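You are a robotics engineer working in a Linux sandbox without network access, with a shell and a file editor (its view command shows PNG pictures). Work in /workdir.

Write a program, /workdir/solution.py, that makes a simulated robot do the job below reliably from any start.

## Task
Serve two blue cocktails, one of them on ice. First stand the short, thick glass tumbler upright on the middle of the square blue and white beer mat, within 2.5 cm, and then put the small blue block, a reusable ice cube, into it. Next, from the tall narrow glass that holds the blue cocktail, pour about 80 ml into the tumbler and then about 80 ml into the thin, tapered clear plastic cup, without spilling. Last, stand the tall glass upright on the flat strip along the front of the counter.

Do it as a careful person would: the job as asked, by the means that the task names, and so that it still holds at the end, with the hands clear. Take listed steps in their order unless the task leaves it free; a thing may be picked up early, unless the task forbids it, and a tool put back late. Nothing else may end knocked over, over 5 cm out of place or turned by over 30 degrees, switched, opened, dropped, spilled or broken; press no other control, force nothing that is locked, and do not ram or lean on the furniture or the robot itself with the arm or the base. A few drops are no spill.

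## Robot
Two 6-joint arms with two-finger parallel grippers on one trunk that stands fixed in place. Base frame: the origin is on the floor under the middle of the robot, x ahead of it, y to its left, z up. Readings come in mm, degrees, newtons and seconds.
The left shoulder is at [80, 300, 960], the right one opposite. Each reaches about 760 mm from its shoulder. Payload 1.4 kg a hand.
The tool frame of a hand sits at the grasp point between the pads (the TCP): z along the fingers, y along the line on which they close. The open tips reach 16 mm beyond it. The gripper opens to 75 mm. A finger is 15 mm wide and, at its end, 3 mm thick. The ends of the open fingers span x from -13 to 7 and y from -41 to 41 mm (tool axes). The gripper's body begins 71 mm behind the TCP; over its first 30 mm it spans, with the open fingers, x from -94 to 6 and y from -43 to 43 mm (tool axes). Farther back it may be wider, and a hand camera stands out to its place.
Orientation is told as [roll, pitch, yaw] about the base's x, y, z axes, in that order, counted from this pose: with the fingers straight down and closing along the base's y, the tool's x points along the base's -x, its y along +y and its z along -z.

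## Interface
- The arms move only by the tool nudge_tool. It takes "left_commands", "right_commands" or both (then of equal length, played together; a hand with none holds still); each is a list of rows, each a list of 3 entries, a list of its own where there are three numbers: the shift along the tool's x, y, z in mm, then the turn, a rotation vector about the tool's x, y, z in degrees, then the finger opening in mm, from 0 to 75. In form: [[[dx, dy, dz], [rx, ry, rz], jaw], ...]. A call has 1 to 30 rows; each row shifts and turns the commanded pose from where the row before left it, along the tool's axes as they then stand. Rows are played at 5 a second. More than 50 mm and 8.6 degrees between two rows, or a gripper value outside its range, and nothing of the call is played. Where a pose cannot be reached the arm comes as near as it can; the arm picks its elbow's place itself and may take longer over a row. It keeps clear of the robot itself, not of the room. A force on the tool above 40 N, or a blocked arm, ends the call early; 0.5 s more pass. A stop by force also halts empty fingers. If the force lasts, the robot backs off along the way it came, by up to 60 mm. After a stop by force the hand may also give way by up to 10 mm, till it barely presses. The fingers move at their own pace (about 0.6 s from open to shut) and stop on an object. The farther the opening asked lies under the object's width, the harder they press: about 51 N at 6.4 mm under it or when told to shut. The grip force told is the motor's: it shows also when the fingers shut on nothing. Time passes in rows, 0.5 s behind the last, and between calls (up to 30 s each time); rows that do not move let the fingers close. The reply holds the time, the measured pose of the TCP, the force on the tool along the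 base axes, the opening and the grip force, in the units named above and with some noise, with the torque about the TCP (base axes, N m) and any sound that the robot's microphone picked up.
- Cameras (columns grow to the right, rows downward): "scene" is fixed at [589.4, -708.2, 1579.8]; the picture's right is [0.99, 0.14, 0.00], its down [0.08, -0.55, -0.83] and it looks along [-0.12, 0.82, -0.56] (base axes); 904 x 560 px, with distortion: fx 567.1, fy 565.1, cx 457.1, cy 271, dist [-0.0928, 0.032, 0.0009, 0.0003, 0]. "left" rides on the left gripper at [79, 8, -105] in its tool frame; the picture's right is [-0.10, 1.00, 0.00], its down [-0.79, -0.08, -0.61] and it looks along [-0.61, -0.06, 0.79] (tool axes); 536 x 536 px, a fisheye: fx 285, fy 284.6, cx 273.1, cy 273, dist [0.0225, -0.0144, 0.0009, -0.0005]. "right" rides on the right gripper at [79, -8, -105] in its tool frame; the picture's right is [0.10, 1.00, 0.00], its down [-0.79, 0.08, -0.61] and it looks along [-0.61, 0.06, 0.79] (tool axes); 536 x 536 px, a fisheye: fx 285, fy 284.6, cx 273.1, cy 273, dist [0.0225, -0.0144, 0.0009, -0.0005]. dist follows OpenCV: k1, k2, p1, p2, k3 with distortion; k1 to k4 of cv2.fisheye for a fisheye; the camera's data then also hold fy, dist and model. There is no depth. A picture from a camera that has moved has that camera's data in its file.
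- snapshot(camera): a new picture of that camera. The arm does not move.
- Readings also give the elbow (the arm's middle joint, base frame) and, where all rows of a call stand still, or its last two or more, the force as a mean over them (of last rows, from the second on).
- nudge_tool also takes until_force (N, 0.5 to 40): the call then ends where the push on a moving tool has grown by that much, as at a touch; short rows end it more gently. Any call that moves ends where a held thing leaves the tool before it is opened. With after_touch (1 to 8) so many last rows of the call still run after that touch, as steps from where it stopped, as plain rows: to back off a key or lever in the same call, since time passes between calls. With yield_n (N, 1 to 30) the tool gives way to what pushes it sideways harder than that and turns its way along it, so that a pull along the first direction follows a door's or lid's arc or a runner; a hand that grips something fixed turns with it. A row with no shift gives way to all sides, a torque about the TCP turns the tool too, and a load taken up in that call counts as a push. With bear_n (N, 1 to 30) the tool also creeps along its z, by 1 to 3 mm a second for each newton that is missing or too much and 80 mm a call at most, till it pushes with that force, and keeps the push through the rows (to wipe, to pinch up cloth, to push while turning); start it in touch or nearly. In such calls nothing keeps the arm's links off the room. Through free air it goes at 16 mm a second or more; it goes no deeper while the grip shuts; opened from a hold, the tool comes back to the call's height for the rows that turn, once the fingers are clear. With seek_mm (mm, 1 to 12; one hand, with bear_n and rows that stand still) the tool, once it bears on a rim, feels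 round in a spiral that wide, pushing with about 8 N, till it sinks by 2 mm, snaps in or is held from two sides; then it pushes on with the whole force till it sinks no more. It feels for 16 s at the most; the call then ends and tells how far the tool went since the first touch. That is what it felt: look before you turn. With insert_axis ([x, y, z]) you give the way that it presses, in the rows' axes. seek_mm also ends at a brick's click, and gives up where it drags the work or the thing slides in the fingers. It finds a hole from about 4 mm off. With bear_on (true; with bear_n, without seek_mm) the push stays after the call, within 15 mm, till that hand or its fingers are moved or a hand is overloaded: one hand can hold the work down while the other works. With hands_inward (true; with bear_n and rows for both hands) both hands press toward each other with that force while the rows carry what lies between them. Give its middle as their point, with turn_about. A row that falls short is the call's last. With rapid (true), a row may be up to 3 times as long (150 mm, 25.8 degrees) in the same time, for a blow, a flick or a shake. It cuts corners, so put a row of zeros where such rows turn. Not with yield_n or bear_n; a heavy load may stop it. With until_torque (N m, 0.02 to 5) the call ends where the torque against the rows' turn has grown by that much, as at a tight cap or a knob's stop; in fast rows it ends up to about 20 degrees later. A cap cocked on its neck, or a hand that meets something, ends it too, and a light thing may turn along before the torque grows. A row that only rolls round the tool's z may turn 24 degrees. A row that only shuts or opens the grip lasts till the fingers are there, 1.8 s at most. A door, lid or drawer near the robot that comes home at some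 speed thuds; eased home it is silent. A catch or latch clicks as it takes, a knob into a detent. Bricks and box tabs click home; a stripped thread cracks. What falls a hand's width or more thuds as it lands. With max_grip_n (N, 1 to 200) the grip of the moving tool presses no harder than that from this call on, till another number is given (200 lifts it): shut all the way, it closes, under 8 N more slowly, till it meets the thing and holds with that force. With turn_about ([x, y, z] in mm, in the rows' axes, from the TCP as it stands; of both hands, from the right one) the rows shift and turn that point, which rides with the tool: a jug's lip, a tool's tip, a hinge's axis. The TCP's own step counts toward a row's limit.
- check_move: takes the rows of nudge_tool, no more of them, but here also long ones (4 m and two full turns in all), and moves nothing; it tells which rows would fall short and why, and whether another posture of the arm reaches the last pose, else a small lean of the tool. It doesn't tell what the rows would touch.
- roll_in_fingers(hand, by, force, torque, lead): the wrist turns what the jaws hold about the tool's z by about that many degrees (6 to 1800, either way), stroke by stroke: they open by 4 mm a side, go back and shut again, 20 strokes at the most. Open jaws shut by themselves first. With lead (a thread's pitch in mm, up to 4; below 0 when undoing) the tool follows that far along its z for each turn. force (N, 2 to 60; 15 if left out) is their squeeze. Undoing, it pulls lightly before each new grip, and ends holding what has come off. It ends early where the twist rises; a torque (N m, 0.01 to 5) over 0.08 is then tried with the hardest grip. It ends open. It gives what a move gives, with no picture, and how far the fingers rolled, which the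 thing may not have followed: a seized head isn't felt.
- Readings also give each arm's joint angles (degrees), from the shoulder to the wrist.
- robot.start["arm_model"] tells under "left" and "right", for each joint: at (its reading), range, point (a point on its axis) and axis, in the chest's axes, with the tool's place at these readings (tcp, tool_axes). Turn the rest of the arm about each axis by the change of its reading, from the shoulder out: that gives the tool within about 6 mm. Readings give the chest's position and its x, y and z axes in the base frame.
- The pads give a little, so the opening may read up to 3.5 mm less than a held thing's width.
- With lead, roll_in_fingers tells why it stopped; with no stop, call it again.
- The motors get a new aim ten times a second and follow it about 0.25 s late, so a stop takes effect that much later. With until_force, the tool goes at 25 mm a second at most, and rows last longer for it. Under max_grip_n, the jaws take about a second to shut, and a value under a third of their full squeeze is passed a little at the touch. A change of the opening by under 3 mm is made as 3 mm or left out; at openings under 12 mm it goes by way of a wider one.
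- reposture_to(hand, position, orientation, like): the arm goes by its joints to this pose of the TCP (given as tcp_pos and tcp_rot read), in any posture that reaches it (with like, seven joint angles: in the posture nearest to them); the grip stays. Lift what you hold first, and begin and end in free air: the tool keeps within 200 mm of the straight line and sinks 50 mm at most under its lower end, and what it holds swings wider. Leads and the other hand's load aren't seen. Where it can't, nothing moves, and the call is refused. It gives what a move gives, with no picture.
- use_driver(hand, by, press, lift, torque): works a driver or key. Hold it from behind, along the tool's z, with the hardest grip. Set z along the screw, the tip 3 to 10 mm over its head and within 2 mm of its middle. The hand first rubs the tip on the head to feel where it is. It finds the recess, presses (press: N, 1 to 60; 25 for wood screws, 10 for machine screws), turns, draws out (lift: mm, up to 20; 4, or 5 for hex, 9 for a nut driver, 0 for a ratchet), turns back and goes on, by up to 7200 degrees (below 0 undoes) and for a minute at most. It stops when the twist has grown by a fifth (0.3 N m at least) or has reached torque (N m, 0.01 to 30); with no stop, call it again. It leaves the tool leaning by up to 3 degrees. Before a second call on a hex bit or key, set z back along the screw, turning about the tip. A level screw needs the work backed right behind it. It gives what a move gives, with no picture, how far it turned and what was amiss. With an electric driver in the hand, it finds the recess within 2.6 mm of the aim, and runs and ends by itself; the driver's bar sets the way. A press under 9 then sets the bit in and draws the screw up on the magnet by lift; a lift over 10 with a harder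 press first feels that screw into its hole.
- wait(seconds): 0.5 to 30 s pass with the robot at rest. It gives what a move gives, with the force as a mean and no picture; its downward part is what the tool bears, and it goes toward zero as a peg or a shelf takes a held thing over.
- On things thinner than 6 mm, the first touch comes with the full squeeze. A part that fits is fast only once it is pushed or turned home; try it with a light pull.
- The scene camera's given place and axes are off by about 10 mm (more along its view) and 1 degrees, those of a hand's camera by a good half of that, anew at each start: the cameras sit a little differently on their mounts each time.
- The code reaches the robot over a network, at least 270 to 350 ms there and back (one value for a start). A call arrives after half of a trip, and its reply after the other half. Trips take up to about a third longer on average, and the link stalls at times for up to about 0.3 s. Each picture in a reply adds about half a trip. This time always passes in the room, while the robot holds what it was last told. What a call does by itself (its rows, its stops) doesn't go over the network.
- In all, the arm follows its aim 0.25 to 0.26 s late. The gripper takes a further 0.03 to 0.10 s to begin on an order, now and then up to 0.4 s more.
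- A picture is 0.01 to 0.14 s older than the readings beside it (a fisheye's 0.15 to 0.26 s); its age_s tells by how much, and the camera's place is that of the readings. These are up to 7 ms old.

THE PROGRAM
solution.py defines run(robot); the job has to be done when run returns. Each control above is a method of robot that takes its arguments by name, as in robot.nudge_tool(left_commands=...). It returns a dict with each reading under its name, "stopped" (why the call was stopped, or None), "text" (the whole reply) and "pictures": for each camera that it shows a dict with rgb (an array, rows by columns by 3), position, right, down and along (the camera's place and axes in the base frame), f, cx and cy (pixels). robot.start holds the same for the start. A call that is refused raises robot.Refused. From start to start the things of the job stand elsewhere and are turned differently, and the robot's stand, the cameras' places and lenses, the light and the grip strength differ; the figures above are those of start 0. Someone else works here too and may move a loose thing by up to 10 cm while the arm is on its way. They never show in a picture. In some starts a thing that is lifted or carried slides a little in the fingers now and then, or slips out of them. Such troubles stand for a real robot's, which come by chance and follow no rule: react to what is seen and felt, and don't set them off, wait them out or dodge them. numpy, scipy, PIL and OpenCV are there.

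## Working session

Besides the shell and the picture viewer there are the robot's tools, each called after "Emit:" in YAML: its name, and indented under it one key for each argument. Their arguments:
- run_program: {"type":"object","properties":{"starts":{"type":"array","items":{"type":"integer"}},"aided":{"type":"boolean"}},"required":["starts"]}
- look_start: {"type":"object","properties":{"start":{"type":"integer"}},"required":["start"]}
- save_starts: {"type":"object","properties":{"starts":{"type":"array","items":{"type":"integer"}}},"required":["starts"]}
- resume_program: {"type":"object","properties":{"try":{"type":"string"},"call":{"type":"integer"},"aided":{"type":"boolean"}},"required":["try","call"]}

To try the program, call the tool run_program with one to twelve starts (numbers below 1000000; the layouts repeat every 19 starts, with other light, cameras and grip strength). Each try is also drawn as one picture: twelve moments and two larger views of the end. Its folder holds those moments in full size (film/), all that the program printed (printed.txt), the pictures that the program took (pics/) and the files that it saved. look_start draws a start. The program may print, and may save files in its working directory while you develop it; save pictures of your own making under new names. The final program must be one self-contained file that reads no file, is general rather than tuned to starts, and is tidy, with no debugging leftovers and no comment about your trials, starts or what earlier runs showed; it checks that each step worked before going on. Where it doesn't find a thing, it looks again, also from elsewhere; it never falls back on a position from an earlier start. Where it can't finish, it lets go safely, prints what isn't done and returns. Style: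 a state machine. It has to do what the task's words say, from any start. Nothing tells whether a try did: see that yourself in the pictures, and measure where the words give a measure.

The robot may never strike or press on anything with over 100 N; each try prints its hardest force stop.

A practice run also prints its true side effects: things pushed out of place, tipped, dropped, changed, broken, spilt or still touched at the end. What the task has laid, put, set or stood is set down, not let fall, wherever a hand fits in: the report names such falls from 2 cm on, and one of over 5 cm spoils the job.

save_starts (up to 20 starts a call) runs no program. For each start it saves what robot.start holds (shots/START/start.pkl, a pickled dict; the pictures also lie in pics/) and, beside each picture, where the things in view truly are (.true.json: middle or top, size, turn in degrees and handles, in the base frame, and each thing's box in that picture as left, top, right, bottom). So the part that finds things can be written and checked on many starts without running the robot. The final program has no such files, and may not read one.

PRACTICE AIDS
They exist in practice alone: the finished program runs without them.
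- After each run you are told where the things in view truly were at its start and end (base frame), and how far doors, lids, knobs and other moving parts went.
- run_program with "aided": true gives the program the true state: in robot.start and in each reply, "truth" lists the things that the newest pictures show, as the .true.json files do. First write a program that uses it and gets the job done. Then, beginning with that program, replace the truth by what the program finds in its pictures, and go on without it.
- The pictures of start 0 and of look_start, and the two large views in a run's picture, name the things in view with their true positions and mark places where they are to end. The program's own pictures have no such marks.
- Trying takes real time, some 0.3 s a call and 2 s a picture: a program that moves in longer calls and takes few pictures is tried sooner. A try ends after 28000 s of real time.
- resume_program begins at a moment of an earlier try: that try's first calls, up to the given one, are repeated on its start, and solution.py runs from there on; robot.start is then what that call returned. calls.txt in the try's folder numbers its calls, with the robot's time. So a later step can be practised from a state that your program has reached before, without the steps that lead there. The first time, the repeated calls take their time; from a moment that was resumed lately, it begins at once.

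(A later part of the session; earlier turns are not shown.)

View /tmp/a.png

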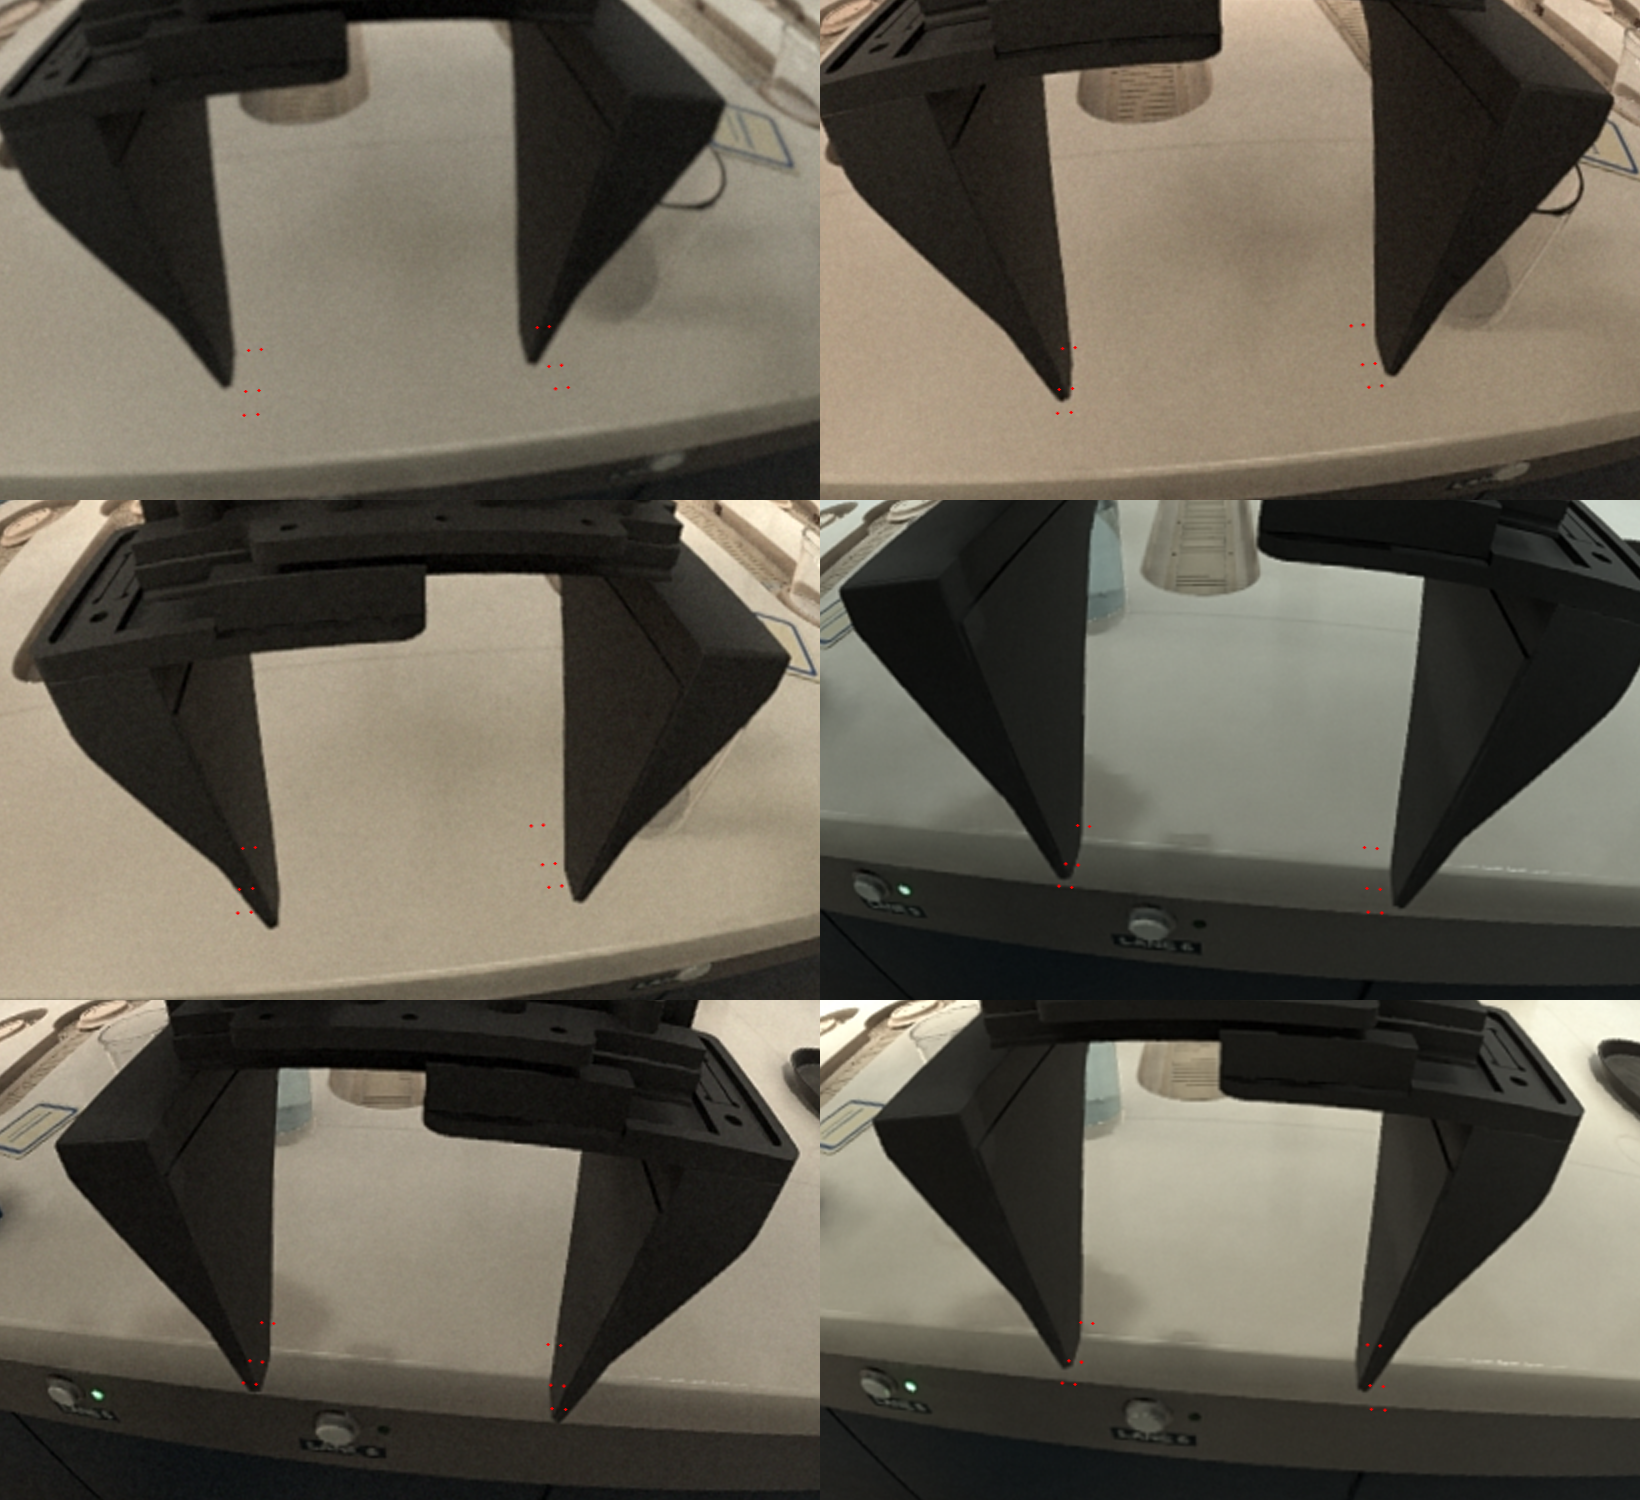

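```bash
cd /workdir; cat > /tmp/l.py <<'E'
import sys; sys.path.insert(0,'dev')
from util import *
from scipy.optimize import least_squares
m=module()
for run in ('runs/003_start0','runs/004_start0'):
    log,P=runpics(run)
    for p in P:
        if p['cam']=='scene': continue
        h=p['cam']; v=m.View(load(p['file'])); d=p['last']
        t=np.array(d[h+'_tcp_pos']); R=rpy2R(d[h+'_tcp_rot'])
        print(h,(v.position-t)@R,(R.T@v.axes).T.ravel().round(3), p['r']['pictures'][h].get('age_s'))
E
sed -i 's/^m=module()/m=module(); np.set_printoptions(precision=3)/' /tmp/l.py; python3 /tmp/l.py
```

```text
left [  78.727    8.855 -104.366] [-0.098  0.995  0.    -0.787 -0.077 -0.612 -0.609 -0.06   0.791] 0.199
left [  78.853    8.662 -104.421] [-0.097  0.995 -0.    -0.787 -0.077 -0.612 -0.609 -0.059  0.791] 0.191
left [  78.911    8.654 -104.549] [-0.097  0.995 -0.    -0.787 -0.077 -0.612 -0.609 -0.059  0.791] 0.196
left [  79.343    8.999 -104.349] [-0.098  0.995 -0.    -0.787 -0.077 -0.612 -0.609 -0.06   0.791] 0.197
left [  78.982    9.242 -104.141] [-0.098  0.995  0.001 -0.787 -0.077 -0.612 -0.609 -0.061  0.791] 0.172
left [  79.226    8.97  -104.487] [-0.098  0.995 -0.    -0.787 -0.077 -0.612 -0.609 -0.06   0.791] 0.182
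right [  79.218   -8.133 -104.624] [ 0.098  0.995 -0.    -0.787  0.078 -0.612 -0.609  0.06   0.791] 0.253
right [  79.36    -7.906 -104.841] [ 0.097  0.995  0.    -0.788  0.077 -0.611 -0.609  0.059  0.791] 0.224
right [  79.354   -8.132 -104.839] [ 0.097  0.995  0.    -0.787  0.077 -0.613 -0.61   0.059  0.79 ] 0.242
right [  79.41    -7.934 -104.697] [ 0.097  0.995 -0.001 -0.787  0.076 -0.613 -0.61   0.06   0.79 ] 0.239
right [  79.333   -8.343 -104.777] [ 0.098  0.995 -0.002 -0.786  0.076 -0.613 -0.61   0.062  0.79 ] 0.222
right [  79.364   -8.011 -104.437] [ 0.097  0.995 -0.    -0.786  0.077 -0.613 -0.61   0.06   0.79 ] 0.245
right [  79.196   -8.299 -104.607] [ 0.097  0.995  0.    -0.787  0.077 -0.612 -0.609  0.059  0.791] 0.233
right [  78.739   -8.259 -104.627] [ 0.097  0.995 -0.001 -0.787  0.076 -0.613 -0.61   0.06   0.79 ] 0.229
right [  79.462   -7.996 -104.866] [ 0.097  0.995  0.001 -0.787  0.077 -0.612 -0.609  0.059  0.791] 0.249
left [  79.689    8.987 -104.944] [-0.097  0.995 -0.    -0.788 -0.077 -0.611 -0.608 -0.059  0.791] 0.175
left [  79.621    8.804 -105.034] [-0.097  0.995 -0.002 -0.788 -0.078 -0.611 -0.608 -0.058  0.792] 0.183
left [  79.562    8.744 -104.98 ] [-0.097  0.995 -0.002 -0.788 -0.078 -0.611 -0.608 -0.058  0.792] 0.172
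left [  79.562    8.744 -104.98 ] [-0.097  0.995 -0.001 -0.788 -0.078 -0.611 -0.608 -0.058  0.792] 0.201
left [  79.761    8.884 -104.855] [-0.097  0.995 -0.001 -0.787 -0.078 -0.612 -0.61  -0.058  0.791] 0.193
right [  79.546   -7.745 -104.51 ] [ 0.097  0.995  0.    -0.786  0.077 -0.613 -0.61   0.059  0.79 ] 0.243
left [  79.707    8.524 -104.941] [-0.097  0.995 -0.001 -0.787 -0.078 -0.613 -0.61  -0.058  0.79 ] 0.199
right [  78.94    -8.656 -104.651] [ 0.098  0.995 -0.001 -0.787  0.077 -0.613 -0.61   0.061  0.79 ] 0.233
left [  79.702    8.702 -105.242] [-0.097  0.995 -0.001 -0.788 -0.078 -0.611 -0.608 -0.059  0.791] 0.199
```

```bash
cd /workdir; cat > dev/fingerfit.py <<'E'
import sys; sys.path.insert(0,'dev')
from util import *
from scipy.optimize import least_squares
m=module()
S=[s for s in shots() if s%19==11]
V=[]
for h in ('left','right'):
  for s in S:
    d,T=shot(s)
    v=m.View(d['pictures'][h]); p=np.array(d[h+'_tcp_pos']); R=rpy2R(d[h+'_tcp_rot'])
    v.position=np.array([79.2,7.8 if h=='left' else -7.8,-104.6]); v.axes=R.T@v.axes; v.h=h
    V.append(v)
print('mean axes',np.mean([v.axes for v in V[:20]],0).round(4).tolist(),np.mean([v.axes for v in V[20:]],0).round(4).tolist())
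def poly(a):
    x0,t1,t2,z2,t3,x5,x6=a
    return np.array([[x0,t1,-45],[x0,t2,z2],[x0,t3,16],[x0,0,16],[x5,0,16],[x6,0,-25]])
N=[10,6,2,4,10]
def outl(a,w=75):
    P=poly(a); pts=[];tan=[]
    for i,n in enumerate(N):
        f=(np.arange(n)+1)/(n+1)
        pts.append(P[i]+f[:,None]*(P[i+1]-P[i])); tan.append(np.tile(m.unit(P[i+1]-P[i]),(n,1)))
    pts=np.concatenate(pts)+[0,w/2,0]; tan=np.concatenate(tan)
    return np.r_[pts,pts*[1,-1,1]],np.r_[tan,-tan*[1,-1,1]]
def proj(v,x,pts): return v.lens((pts-v.position-x[:3])@v.axes@m.turn(x[3:]))
a=np.array([2.5,19,8,-7,3,-11,-48.])
X=np.zeros((len(V),6))
sp=np.array([6,6,6,.6,.6,.6])
for it in range(4):
    obs=[]
    for k,v in enumerate(V):
        pts,tan=outl(a)
        if it==0:
            G=m.grid(*[np.arange(-12,12.1,1.5)]*3)[:,:3]
            px=proj(v,np.zeros(6),pts); al=m.unit(proj(v,np.zeros(6),pts+.1*tan)-px); n=np.stack([-al[:,1],al[:,0]],-1)
            PX=v.lens((pts[None]-v.position-G[:,None])@v.axes)
            sc=np.clip(m.sample(v.channels['dark'],PX-2*n)-m.sample(v.channels['dark'],PX+2*n),-.5,.5).mean(1)
            X[k,:3]=G[np.argmax(sc)]; 
            if k<2: print(sc.max(),sc.min())
        for reach in (5,3,2):
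            px=proj(v,X[k],pts); al=m.unit(proj(v,X[k],pts+.1*tan)-px); n=np.stack([-al[:,1],al[:,0]],-1)
            off,w=m.trace(v,'bright',px,-n,reach,0,0.3*np.median(v.rgb)) if v.channels.setdefault('bright',cv2.GaussianBlur(v.rgb.mean(2),(0,0),.6)) is not None else 0
            tg=px-off[:,None]*n
            X[k]=m.solve(lambda x:np.sum((proj(v,x,pts)-tg)*n,1),X[k],w,sp,np.zeros(6),0.5+.3*reach)
        obs.append((tg,n,w))
    def res(z):
        a=z[:7]; Xs=z[7:].reshape(-1,6); pts,_=outl(a)
        r=[np.sum((proj(v,x,pts)-tg)*n,1)*w for v,x,(tg,n,w) in zip(V,Xs,obs)]
        r=np.concatenate(r); r=r/np.sqrt(1+np.abs(r))/0.7
        return np.r_[r,(Xs/sp).ravel()]
    z=least_squares(res,np.r_[a,X.ravel()],max_nfev=6).x; a=z[:7]; X=z[7:].reshape(-1,6)
    print(it,a,'rms',np.sqrt(np.mean(res(z)[:-X.size]**2))*.7,'mean',X.mean(0),'sd',X.std(0))
print(X[:20].mean(0),X[20:].mean(0),np.abs(X).max(0))
ims=[]
for k in (0,1,2,20,21,22):
    im=big(V[k],2); dots(im,proj(V[k],X[k],outl(a)[0]),r=1.5); ims.append(im[380:880,130:950][::-1,::-1].copy())
save(ims)
E
python3 dev/fingerfit.py
```

```text
mean axes [[-0.0972, -0.7868, -0.6095], [0.9953, -0.077, -0.0594], [-0.0001, -0.6124, 0.7906]] [[0.0976, -0.7865, -0.6098], [0.9952, 0.0772, 0.0598], [0.0, -0.6127, 0.7903]]
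0.4058763 -0.061984327
0.39549264 -0.05974201
0 [  6.04  21.13   7.98 -12.83   2.64  -6.25 -36.  ] rms 0.2407010131241074 mean [0.   0.49 1.44 0.11 0.03 0.  ] sd [5.01 3.59 6.06 0.26 0.22 0.32]
1 [  5.92  21.72   7.4  -10.66   2.75  -6.7  -35.84] rms 0.19769912426562095 mean [ 0.    0.45  1.3   0.1   0.05 -0.  ] sd [5.05 3.55 6.08 0.31 0.24 0.38]
2 [  5.94  21.7    7.43 -10.79   2.74  -6.73 -35.83] rms 0.1946240654746515 mean [0.   0.45 1.3  0.1  0.05 0.  ] sd [5.04 3.55 6.08 0.32 0.24 0.38]
3 [  5.94  21.7    7.43 -10.79   2.74  -6.74 -35.82] rms 0.1950704774216197 mean [0.   0.45 1.3  0.1  0.05 0.  ] sd [5.04 3.55 6.09 0.32 0.24 0.38]
[ 1.27  1.03  0.78  0.13 -0.09  0.13] [-1.27 -0.13  1.82  0.07  0.19 -0.13] [10.97  6.74 12.08  0.65  0.63  1.21]
```

```bash
cd /workdir; cat > /tmp/l.py <<'E'
import sys; sys.path.insert(0,'dev')
from util import *
m=module()
ims=[]
for s in (11,30,49,68,87,106,125,144,163,182,201,220):
    d,T=shot(s); v=m.View(d['pictures']['scene'])
    h='right' if v.position[1]<0 else 'left'
    p=np.array(d[h+'_tcp_pos']); R=rpy2R(d[h+'_tcp_rot'])
    c=v.project(p+[0,0,70]); 
    v.rgb=255*(v.rgb/255)**0.6
    im=big(v,3)
    x0,y0=(c*3).astype(int)-[200,200]
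    x0=max(x0,0); y0=max(y0,0)
    ims.append(label(im[y0:y0+401,x0:x0+400],(s,v.position.round())))
save(ims,cols=4)
E
python3 /tmp/l.py
```

```text
(no output)
```

View /tmp/a.png

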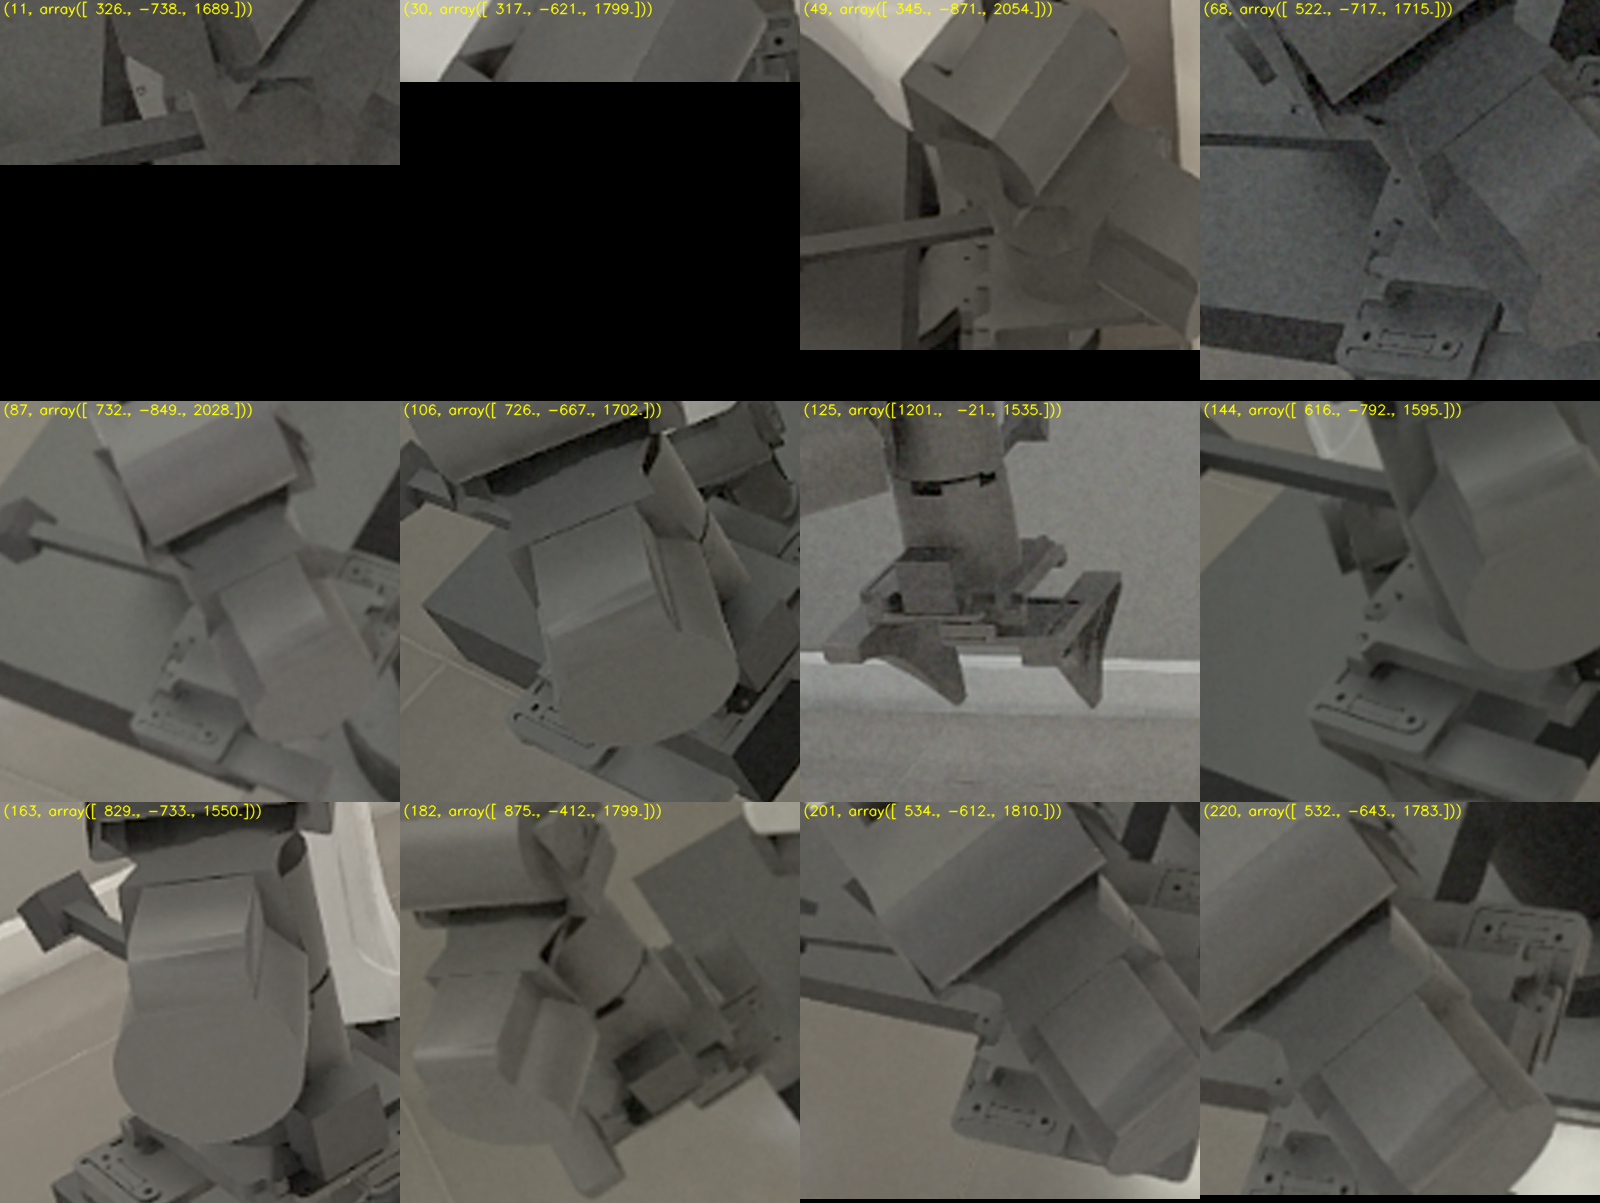

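```bash
cd /workdir; cat > src/e_arm.py <<'E'


# ---------------------------------------------------------------- arms

class Arm:
    """Closed-form kinematics of one arm, for many tool poses at once."""

    STIFFNESS = np.array([80.0, 80.0, 80.0, 40.0, 10.0, 10.0]) * 1000   # N mm per radian, of each joint

    def __init__(self, model, chest, side):
        joints = [i for i, axis in enumerate(model["axis"]) if np.any(axis)]
        points, axes = np.array(model["point"])[joints] + chest, np.array(model["axis"])[joints]
        wrist = points[4] + axes[4] * ((points[5] - points[4]) @ axes[4])
        tcp, tool = np.array(model["tcp"]) + chest, np.array(model["tool_axes"]).T
        self.side = side
        self.base = at_height(points[0], points[1][2])
        self.links = np.linalg.norm(np.diff([self.base, points[1], points[2], points[3], wrist], axis=0), axis=1)
        self.wrist = (wrist - tcp) @ tool
        self.limits = np.array(model["range"], float)[joints]
        self.zero = np.zeros(6)
        self.zero = np.array(model["at"])[joints] - self.posture(tcp, tool)[0]

    def posture(self, position, axes):
        """Joint angles, points on the joints' axes, those axes, and by how many mm the arm could still stretch."""
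        offset, upper, fore, drop = self.links
        wrist = position + axes @ self.wrist
        out = unit((wrist - self.base) * [1, 1, 0])
        left, finger, closing = np.cross(UP, out), axes[..., 2], axes[..., 1]
        down = unit(finger - left * dot(finger, left)[..., None])
        shoulder, bend = self.base + offset * out, wrist - drop * down
        span = np.linalg.norm(bend - shoulder, axis=-1)

        def from_vertical(vector):
            return np.arctan2(dot(vector, out), vector[..., 2]) % (2 * np.pi)

        def corner(a, b, opposite):
            return np.arccos(np.clip((a * a + b * b - opposite * opposite) / (2 * a * b), -1, 1))

        lean, flex = from_vertical(bend - shoulder) - corner(upper, span, fore), np.pi - corner(upper, fore, span)
        elbow = shoulder + upper * (np.sin(lean)[..., None] * out + np.cos(lean)[..., None] * UP)
        hinge = np.cross(down, left)
        angles = np.degrees(np.stack([
            -self.side * np.arctan2(out[..., 1], out[..., 0]), lean, flex, from_vertical(down) - lean - flex,
            self.side * np.arcsin(np.clip(dot(finger, left), -1, 1)),
            -self.side * np.arctan2(dot(closing, hinge), dot(closing, np.cross(hinge, finger)))], -1))
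        points = np.stack([self.base + 0 * wrist, shoulder, elbow, bend, wrist, wrist], -2)
        lines = np.stack([-self.side * UP + 0 * wrist, left, left, left, self.side * hinge, -self.side * finger], -2)
        return angles + self.zero, points, lines, upper + fore - span

    def ease(self, position, axes):
        """How far a pose lies inside the arm's range, in degrees or the like; below 0 it is out of reach."""
        angles, _, _, stretch = self.posture(position, axes)
        return np.minimum(np.minimum(angles - self.limits[:, 0], self.limits[:, 1] - angles).min(-1), stretch - 4)

    def sag(self, position, axes, weight, centre):
        """Shift and turn of the tool under a weight (N) that hangs at `centre` (tool axes)."""
        _, points, lines, _ = self.posture(position, axes)
        give = -weight * np.cross(lines, position + axes @ centre - points)[:, 2] / self.STIFFNESS
        return give @ np.cross(lines, position - points), np.degrees(give @ lines)
E
cat >> src/a_head.py <<'E'


def dot(a, b):
    return np.sum(a * b, -1)
E
cat > /tmp/l.py <<'E'
import sys; sys.path.insert(0,'dev')
from util import *
import kin
m=module()
d,T=shot(0)
rng=np.random.default_rng(0)
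for h,sg in (('left',1),('right',-1)):
    A=m.Arm(d['arm_model'][h],np.array(d['chest position']),sg); B=kin.Arm(d['arm_model'][h],np.array(d['chest position']))
    print(A.links,A.wrist,A.zero)
    for k in range(5):
        q=np.radians(np.array([0,40,90,0,90,0])+rng.uniform(-1,1,6)*[50,30,40,40,50,100])
        p,R,P,ax=B.fk(q,True)
        a,pts,lines,st=A.posture(p,R)
        print(a-np.degrees(q),np.abs(lines-ax).max(),st,A.ease(p,R),A.sag(p,R,5,np.zeros(3)))
for s in shots()[:40]:
    d,T=shot(s); A=m.Arm(d['arm_model']['left'],np.array(d['chest position']),1); print(s,A.links,A.wrist,A.zero,A.base) if s in(1,8,11,27) else 0
E
python3 /tmp/l.py
```

```text
[ 20.   264.01 252.33  74.  ] [ -43.94    0.09 -166.29] [  0.     0.02  13.73 -13.75  90.     0.01]
[ 0.01  0.05 -0.04 -0.   -0.    0.01] 9.580827327715369e-06 30.35751885549132 26.35751885549132 (array([ 26.66,  -3.26, -29.93]), array([0.83, 4.75, 1.27]))
[ 0.01  0.02 -0.01 -0.01  0.    0.01] 2.908538499937774e-05 119.98995922015263 18.559146923867985 (array([-10.79,  -5.49, -19.6 ]), array([-3.09,  2.78, -0.  ]))
[ 0.    0.02 -0.   -0.02 -0.01  0.01] 0.00010059337314016759 166.19266761721906 51.68876298222638 (array([ -1.06,   0.24, -33.97]), array([ 2.98,  3.99, -0.21]))
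[ 0.    0.03 -0.01 -0.01 -0.    0.01] 8.362101016445855e-05 28.87934003676827 24.87934003676827 (array([ 20.16,   9.15, -43.95]), array([-1.63,  5.44,  0.72]))
[ 0.   -0.01  0.01 -0.01  0.    0.  ] 0.00015490060456879728 242.73846975366268 45.214103755125905 (array([ 0.44, -2.95, -3.93]), array([-0.69, -0.35,  0.8 ]))
[ 20.   263.96 252.18  74.01] [ -43.95   -0.01 -166.28] [ -0.    -0.01  13.77 -13.76  90.    -0.  ]
[-0.    0.   -0.01  0.    0.   -0.  ] 3.5573353372009286e-05 42.85090109237342 38.85090109237342 (array([ -0.49,   1.42, -41.63]), array([-0.92,  5.24,  0.07]))
[ 0. -0. -0.  0.  0.  0.] 6.336479409269069e-05 223.47056140001717 50.27814879561039 (array([-4.86,  3.95, -4.7 ]), array([ 1.34,  0.65, -0.09]))
[-0. -0.  0. -0.  0. -0.] 2.9671333149267065e-05 87.10526432300617 56.78053443031957 (array([ -4.33,  -6.39, -26.15]), array([-2.59,  2.93, -0.76]))
[ 0.    0.   -0.01  0.01  0.    0.  ] 8.601516036510493e-05 181.4833582588666 29.717820380476454 (array([ -2.54,  10.71, -20.23]), array([ 3.96, -0.48,  1.19]))
[ 0.    0.   -0.01  0.    0.   -0.  ] 6.939249775594902e-05 99.19136933128038 28.403701573483914 (array([ -5.37,  -0.4 , -34.78]), array([ 1.75,  4.97, -1.05]))
1 [ 20.   264.04 252.22  73.95] [ -44.05   -0.07 -166.28] [ -0.    -0.01  13.75 -13.75  90.    -0.  ] [ 60.1 300.2 959.9]
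8 [ 20.01 264.02 252.22  73.95] [ -43.99   -0.01 -166.34] [  0.    -0.01  13.76 -13.76  90.     0.  ] [ 60.1 300.  960. ]
11 [ 20.   264.03 252.19  74.  ] [ -44.05   -0.03 -166.28] [ -0.01  -0.01  13.78 -13.76  90.    -0.01] [ 60.  299.9 960.1]
27 [ 20.01 264.05 252.27  73.96] [ -43.98   -0.   -166.3 ] [ -0.01   0.    13.74 -13.74  89.99  -0.  ] [ 60.1 299.9 960. ]
```

```bash
cd /workdir; cat > src/d_fingers.py <<'E'


# ---------------------------------------------------------------- the gripper's own shape

# The outline of one finger as its camera sees it: x, y from the pad, z in tool axes.
FINGER_EDGE = np.array([[6, 21.7, -45], [6, 7.4, -10.8], [6, 2.7, 16], [6, 0, 16], [-6.7, 0, 16], [-35.8, 0, -25]])
FINGER = np.array([[x, y, z] for z, wide, thick in ((16, -7, 3), (2, -17, 5.5), (-11, -26, 7.5), (-25, -42, 13),
                                                    (-48, -90, 23), (-71, -94, 25))
                   for x in (6, (6 + wide) / 2, wide) for y in (0, thick)], float)
PALM = np.array([[x, y, z] for x in (8, -44, -94) for y in (-48, 0, 48) for z in (-60, -101)], float)
MIRROR = np.array([1, -1, 1])


def both_fingers(points, opening):
    points = points + [0, opening / 2, 0]
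    return np.concatenate([points, points * MIRROR])


def find_mount(view, opening):
    """How a hand's camera is shifted and turned on its mount, from the fingers in a view posed in tool axes.

    Also returns the share of the fingers' outline that was found.
    """
    counts = (10, 6, 2, 4, 10)
    edges = list(zip(FINGER_EDGE, FINGER_EDGE[1:], counts))
    points = both_fingers(np.concatenate([np.linspace(a, b, n + 2)[1:-1] for a, b, n in edges]), opening)
    tangents = np.concatenate([np.tile(unit(b - a), (n, 1)) for a, b, n in edges])
    tangents = np.concatenate([tangents, -tangents * MIRROR])

    def pixels_for(x, points=points):
        return view.lens((points - view.position - x[:3]) @ view.axes @ turn(x[3:]))

    x = np.zeros(6)
    normals = across(pixels_for(x, points + 0.1 * tangents) - pixels_for(x))
    shifts = grid(*[np.arange(-16, 16.1, 2)] * 3)[:, :3]
    pixels, dark = view.lens((points - view.position - shifts[:, None]) @ view.axes), view.channels["dark"]
    steps = sample(dark, pixels - 2.5 * normals) - sample(dark, pixels + 2.5 * normals)
    x[:3] = shifts[np.argmax(np.clip(steps, -0.5, 0.5).mean(1))]
    for reach in (5, 3, 2):
        pixels = pixels_for(x)
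        offsets, weights = trace(view, "shade", pixels, normals, reach, 0, 0.25)
        targets = pixels + offsets[:, None] * normals

        def residuals(x):
            return dot(pixels_for(x) - targets, normals)

        x = solve(residuals, x, weights, np.array([6, 6, 6, 0.4, 0.4, 0.4]), np.zeros(6), 0.5 + 0.3 * reach)
    return x[:3], turn(x[3:]), float(np.mean(weights * (np.abs(residuals(x)) < 1.0)))
E
python3 - <<'E'
import re
p='/workdir/src/a_head.py'; s=open(p).read()
s+='''

def across(vectors):
    """Unit normals of directions in a picture."""
    return unit(np.stack([-vectors[..., 1], vectors[..., 0]], -1))
'''
open(p,'w').write(s)
p='/workdir/src/b_view.py'; s=open(p).read()
s=s.replace('''            "blue":''','''            "shade": -smooth.mean(2) / (np.percentile(smooth[::8, ::8], 75) + 1),
            "blue":''')
open(p,'w').write(s)
E
cat > /tmp/l.py <<'E'
import sys; sys.path.insert(0,'dev')
from util import *
from scipy.optimize import least_squares
import kin
m=module()
d0,T0=shot(0)
NOM={h:(np.array([79.2,7.8*sg,-104.6]),rpy2R(d0[h+'_tcp_rot']).T@m.View(d0['pictures'][h]).axes) for h,sg in(('left',1),('right',-1))}
NM={'tumbler':'tumbler','glass':'tall glass','cup':'plastic cup','mat':'beer mat','cube':'small block'}
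for run in ('runs/003_start0',):
    log,P=runpics(run)
    ims=[]
    for p in P:
        if p['cam']=='scene': continue
        h=p['cam']; v=m.View(load(p['file'])); d=p['last']
        n,N=NOM[h]; R=v.axes@N.T; t=v.position-R@n
        v.position,v.axes=n,N
        t0=time.time(); sh,tw,sc=m.find_mount(v,d[h+'_grip_width'])
        print(h,p['tag'],t,R2rpy(R),d[h+'_grip_width'],sh,m.turn_vector(tw),round(sc,2),round(time.time()-t0,2))
        ims.append(label(big(v,1)[::-1,::-1].copy(),p['tag'])[::-1,::-1])
save(ims,cols=4)
E
python3 /tmp/l.py
```

```text
left jaw75 [ 469.65  275.48 1061.14] [ -0.02 -20.59  -4.56] 75.0 [ 2.98 -2.53  6.09] [0.21 0.01 0.38] 1.0 0.03
left jaw40 [ 469.46  275.57 1061.92] [ -0.01 -20.53  -4.62] 40.0 [ 2.72 -2.73  6.63] [0.22 0.12 0.3 ] 0.95 0.02
left jaw10 [ 469.46  275.76 1062.02] [ -0.   -20.53  -4.63] 10.0 [ 2.07 -2.85  7.46] [0.24 0.17 0.2 ] 0.87 0.03
left tumbler45 [ 479.43  312.89 1027.46] [  0.34 -44.23  -4.98] 74.4 [ 2.82 -2.62  6.31] [0.22 0.05 0.38] 0.65 0.02
left tumbler60 [ 428.03  274.18 1029.51] [  0.31 -59.49  -5.6 ] 74.4 [ 2.98 -2.76  5.94] [0.22 0.05 0.25] 0.64 0.03
left cube [506.61  68.2  984.75] [  0.22 -39.23 -16.97] 74.4 [ 2.95 -2.66  6.2 ] [0.18 0.08 0.38] 0.84 0.02
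right mat [ 485.78  -82.24 1016.03] [ -0.17 -34.31  24.9 ] 75.0 [-0.62  1.24 -1.68] [0.09 0.26 0.29] 0.96 0.02
right glassfar [ 459.96 -221.23 1067.33] [ -0.26 -44.39  10.91] 75.0 [-0.39  1.47 -1.7 ] [0.01 0.17 0.3 ] 0.73 0.02
right glassnear [ 529.07 -208.34 1015.07] [ -0.27 -60.49  11.03] 75.0 [-0.53  1.38 -1.68] [0.04 0.2  0.29] 0.54 0.02
right cup [ 638.25 -274.25 1022.69] [  0.4  -50.18  34.85] 75.0 [-0.56  1.44 -1.9 ] [0.08 0.17 0.33] 0.61 0.02
right wide [ 404.64 -250.69 1099.98] [ -0.04 -35.29  20.18] 75.0 [-0.5   1.45 -1.75] [0.05 0.18 0.29] 0.88 0.02
```

View /tmp/a.png

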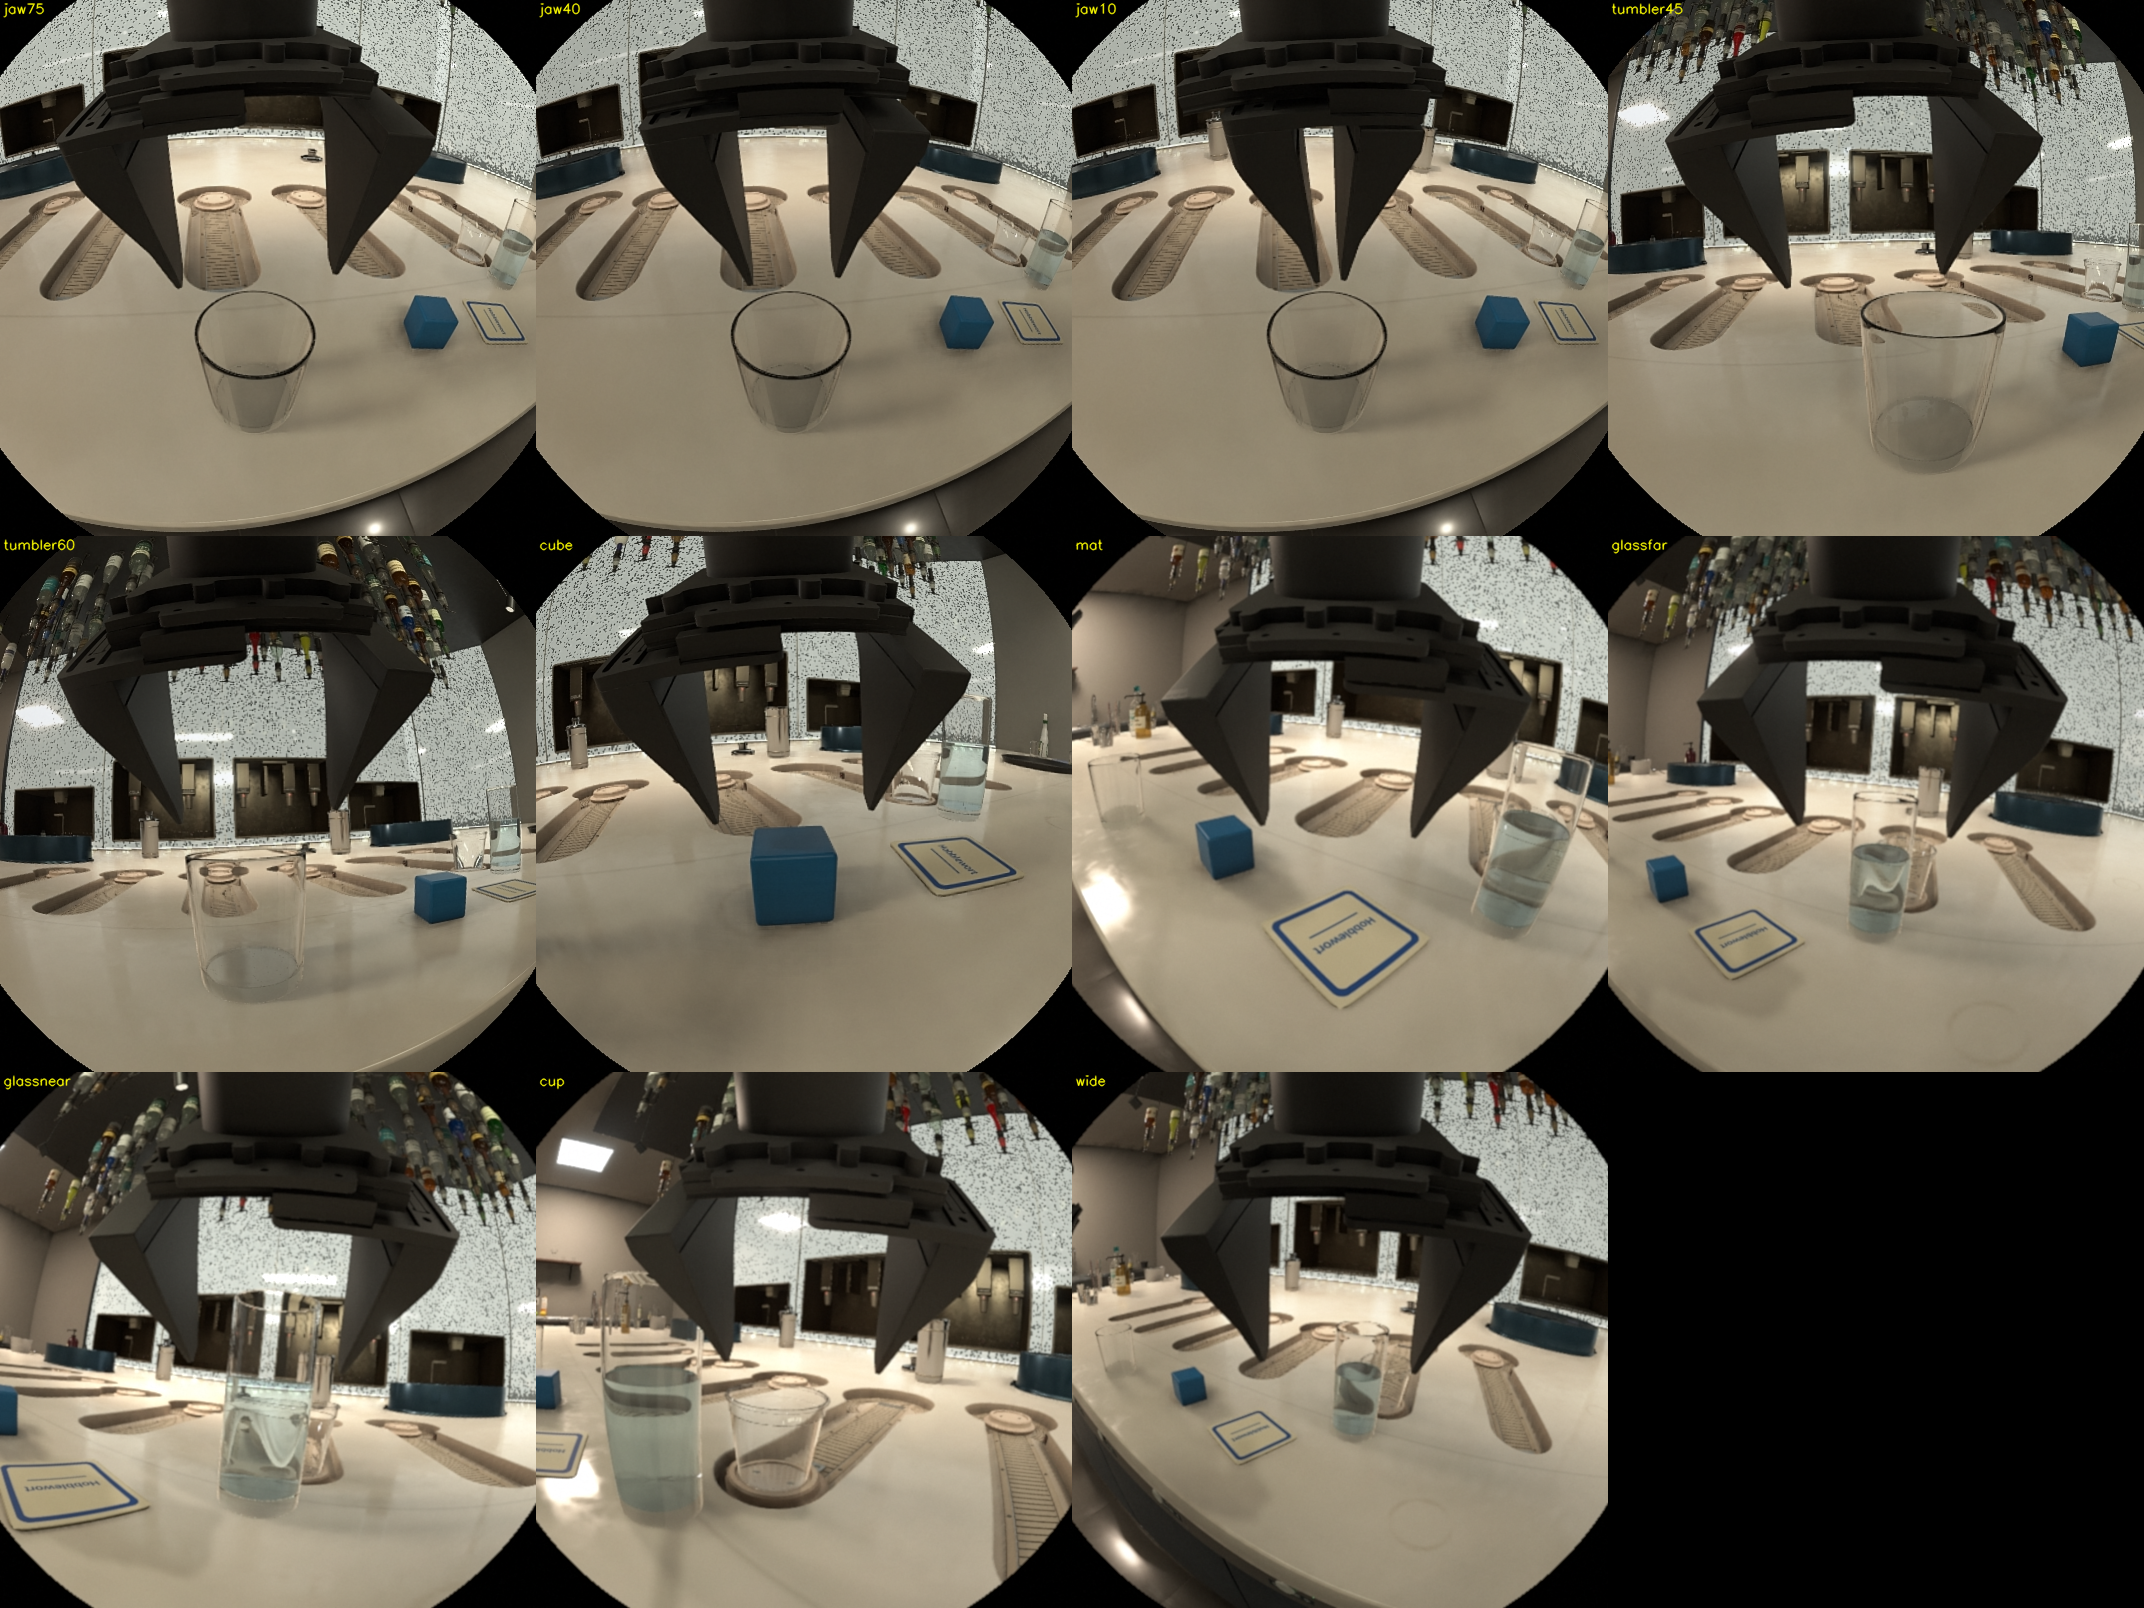

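```bash
cd /workdir; cat > dev/truepose.py <<'E'
from util import *
import copy
NM={'tumbler':'tumbler','glass':'tall glass','cup':'plastic cup','mat':'beer mat','cube':'small block'}
def tplace(t): return np.array([t['centre'][0],t['centre'][1],t['foot_top_z'][0],t['yaw']],float)
def truepose(m,v,tcp,T,names=('tumbler','mat','cube','glass','cup'),maxd=430):
    """rotation (about tcp) and shift of the camera that fits truth"""
    p0,A0=v.position.copy(),v.axes.copy()
    def setx(x): Q=m.turn(x[3:]); v.position=tcp+x[:3]+Q@(p0-tcp); v.axes=Q@A0
    use=[(m.SHAPES[n],tplace(T[NM[n]])) for n in names if NM[n] in T and T[NM[n]].get('tilt',0)==0]
    use=[(s,p) for s,p in use if np.linalg.norm(p[:3]-p0)<maxd and v.sees(v.project(p[:3]+s.height*m.UP))]
    if not use: return None
    D=[s.drawn(v,p) for s,p in use]
    best=None
    G=m.grid(*[np.arange(-6,6.1,.75)]*3)[:,:3]
    from scipy.spatial.transform import Rotation as Ro
    Q=Ro.from_rotvec(G,degrees=True).as_matrix(); tot=np.zeros(len(G))
    for (s,p),(pts,px,n) in zip(use,D):
        PX=v.lens(np.einsum('gpi,gij->gpj',pts[None]-tcp-(Q@(p0-tcp))[:,None],Q@A0))
        ch=cv2.GaussianBlur(v.channels[s.channel],(0,0),2.0); k=5
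        a,b,c=(m.sample(ch,PX+j*k*n) for j in(-1,0,1))
        r=(b-np.maximum(a,c))*3 if s.line_width else (a-c)
        tot+=(np.clip(r/s.contrast,0,1)*v.sees(PX)).mean(1)*(0.3 if s is m.CUP else 1)
    x=np.r_[0,0,0,G[np.argmax(tot)]]
    for reach in (9,6,4,2,2):
        setx(x); obs=[]
        for s,p in use:
            pts,px,n=s.drawn(v,p)
            off,w=m.trace(v,s.channel,px,n,reach,m.line_reach(v,s,p) if s.line_width else 0,s.contrast)
            obs.append((pts,px+off[:,None]*n,n,w))
        pts,tg,n,w=(np.concatenate(z) for z in zip(*obs))
        def res(x): setx(x); return m.dot(v.project(pts)-tg,n)
        x=m.solve(res,x,w,np.array([10,10,10,4,4,4.]),np.zeros(6),.5+.3*reach)
    r=res(x)
    return x,float(np.mean(w*(np.abs(r)<1.2))),pts,len(use)
E
cat > /tmp/l.py <<'E'
import sys; sys.path.insert(0,'dev')
from truepose import *
m=module()
d0,T0=shot(0)
NOM={h:(np.array([79.2,7.8*sg,-104.6]),rpy2R(d0[h+'_tcp_rot']).T@m.View(d0['pictures'][h]).axes) for h,sg in(('left',1),('right',-1))}
ARM={h:m.Arm(d0['arm_model'][h],np.array(d0['chest position']),sg) for h,sg in(('left',1),('right',-1))}
MT={'left':([2.95,-2.6,6.1],[.2,.03,.38]),'right':([-.55,1.35,-1.7],[.07,.2,.3])}
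for run in ('runs/003_start0',):
    log,P=runpics(run)
    ims=[]
    for p in P:
        if p['cam']=='scene': continue
        h=p['cam']; v=m.View(load(p['file'])); d=p['last']
        n,N=NOM[h]; R=v.axes@N.T; t=v.position-R@n
        v.position=t+R@(n+MT[h][0]); v.axes=R@N@m.turn(MT[h][1])
        x,sc,pts,k=truepose(m,v,t,T0)
        q,_,lines,_=ARM[h].posture(t,R); q2=ARM[h].posture(t+x[:3],m.turn(x[3:])@R)[0]
        print(h,p['tag'].ljust(10),k,round(sc,2),'shift',x[:3].round(1),'rot',x[3:].round(1),'tool',(x[3:]@R).round(1),'q',q.round(0),'dq',(q2-q).round(1))
        ims.append(dots(big(v,1),v.project(pts),1,r=.8))
save(ims,cols=4)
E
python3 /tmp/l.py
```

```text
left jaw75      2 1.0 shift [-0.1  2.1  1.6] rot [-4.6  2.7  0.7] tool [ 4.2  2.3 -2.3] q [ 3. 27. 53. 80. 90. -1.] dq [-2.3  3.9 -6.8  5.4 -5.   0. ]
left jaw40      2 1.0 shift [0.1 1.9 1.7] rot [-4.6  2.8  0.7] tool [ 4.2  2.4 -2.4] q [ 3. 27. 52. 81. 90. -1.] dq [-2.3  4.2 -7.2  5.6 -4.9  0.1]
left jaw10      2 1.0 shift [0.1 1.7 1.6] rot [-4.6  2.8  0.7] tool [ 4.2  2.4 -2.3] q [ 3. 27. 52. 81. 90. -1.] dq [-2.2  4.2 -7.3  5.7 -4.9  0.1]
left tumbler45  2 0.87 shift [-3.7  0.5 -1.4] rot [-3.9  1.3 -1.5] tool [ 3.9  1.  -1.7] q [ -3.   3. 100.  34.  85.  -6.] dq [-2.2  0.6 -0.8  1.9 -5.3 -0.1]
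left tumbler60  2 0.78 shift [-11.9   2.1  -2.5] rot [-2.6  0.6 -1.4] tool [ 2.6  0.4 -1.6] q [  3. -19. 128.  12.  88.  -1.] dq [-2.4 -2.4  1.8  1.1 -4.6  0.3]
left cube       3 0.6 shift [-6.4  4.2 -3.2] rot [-2.5  2.2 -1.2] tool [ 3.1  1.4 -0.9] q [29. 26. 78. 38. 98. 10.] dq [-1.5 -1.2  2.  -0.1 -4.2 -0.1]
right mat        4 0.53 shift [-5.  -2.4 -0.4] rot [-1.  -0.6  1.3] tool [ 0.2 -0.1 -1.8] q [27. 25. 70. 51. 92.  2.] dq [ 0.3 -1.5  2.4 -0.9  0.4 -1.5]
right glassfar   4 0.68 shift [ 0.1 -2.4 -1. ] rot [-0.5  0.6  2.1] tool [-1.2  0.7 -1.8] q [11.  1. 93. 42. 91.  0.] dq [-0.8  0.5 -0.6  0.9 -1.7 -2.3]
right glassnear  3 0.45 shift [-10.9   7.2 -10.1] rot [ 0.1 -3.4 -2. ] tool [ 2.  -3.3  0.5] q [ 11.   5. 110.   4.  90.   0.] dq [ 2.5 -2.6  7.7 -8.4  4.3  1.5]
right cup        2 0.36 shift [-0.5 -4.3 -1. ] rot [-0.3 -0.2  1.6] tool [-1.   0.1 -1.3] q [ -4.  45.  43.  49.  61. -27.] dq [-0.6  0.8 -1.4  1.5 -1.3 -2.1]
right wide       2 0.74 shift [-7.  -4.7 -2.1] rot [-0.  -1.1  1.6] tool [-0.6 -1.  -1.5] q [  6.  -1.  82.  65.  82. -12.] dq [-1.1 -2.6  3.4 -1.5 -1.4 -2.3]
```

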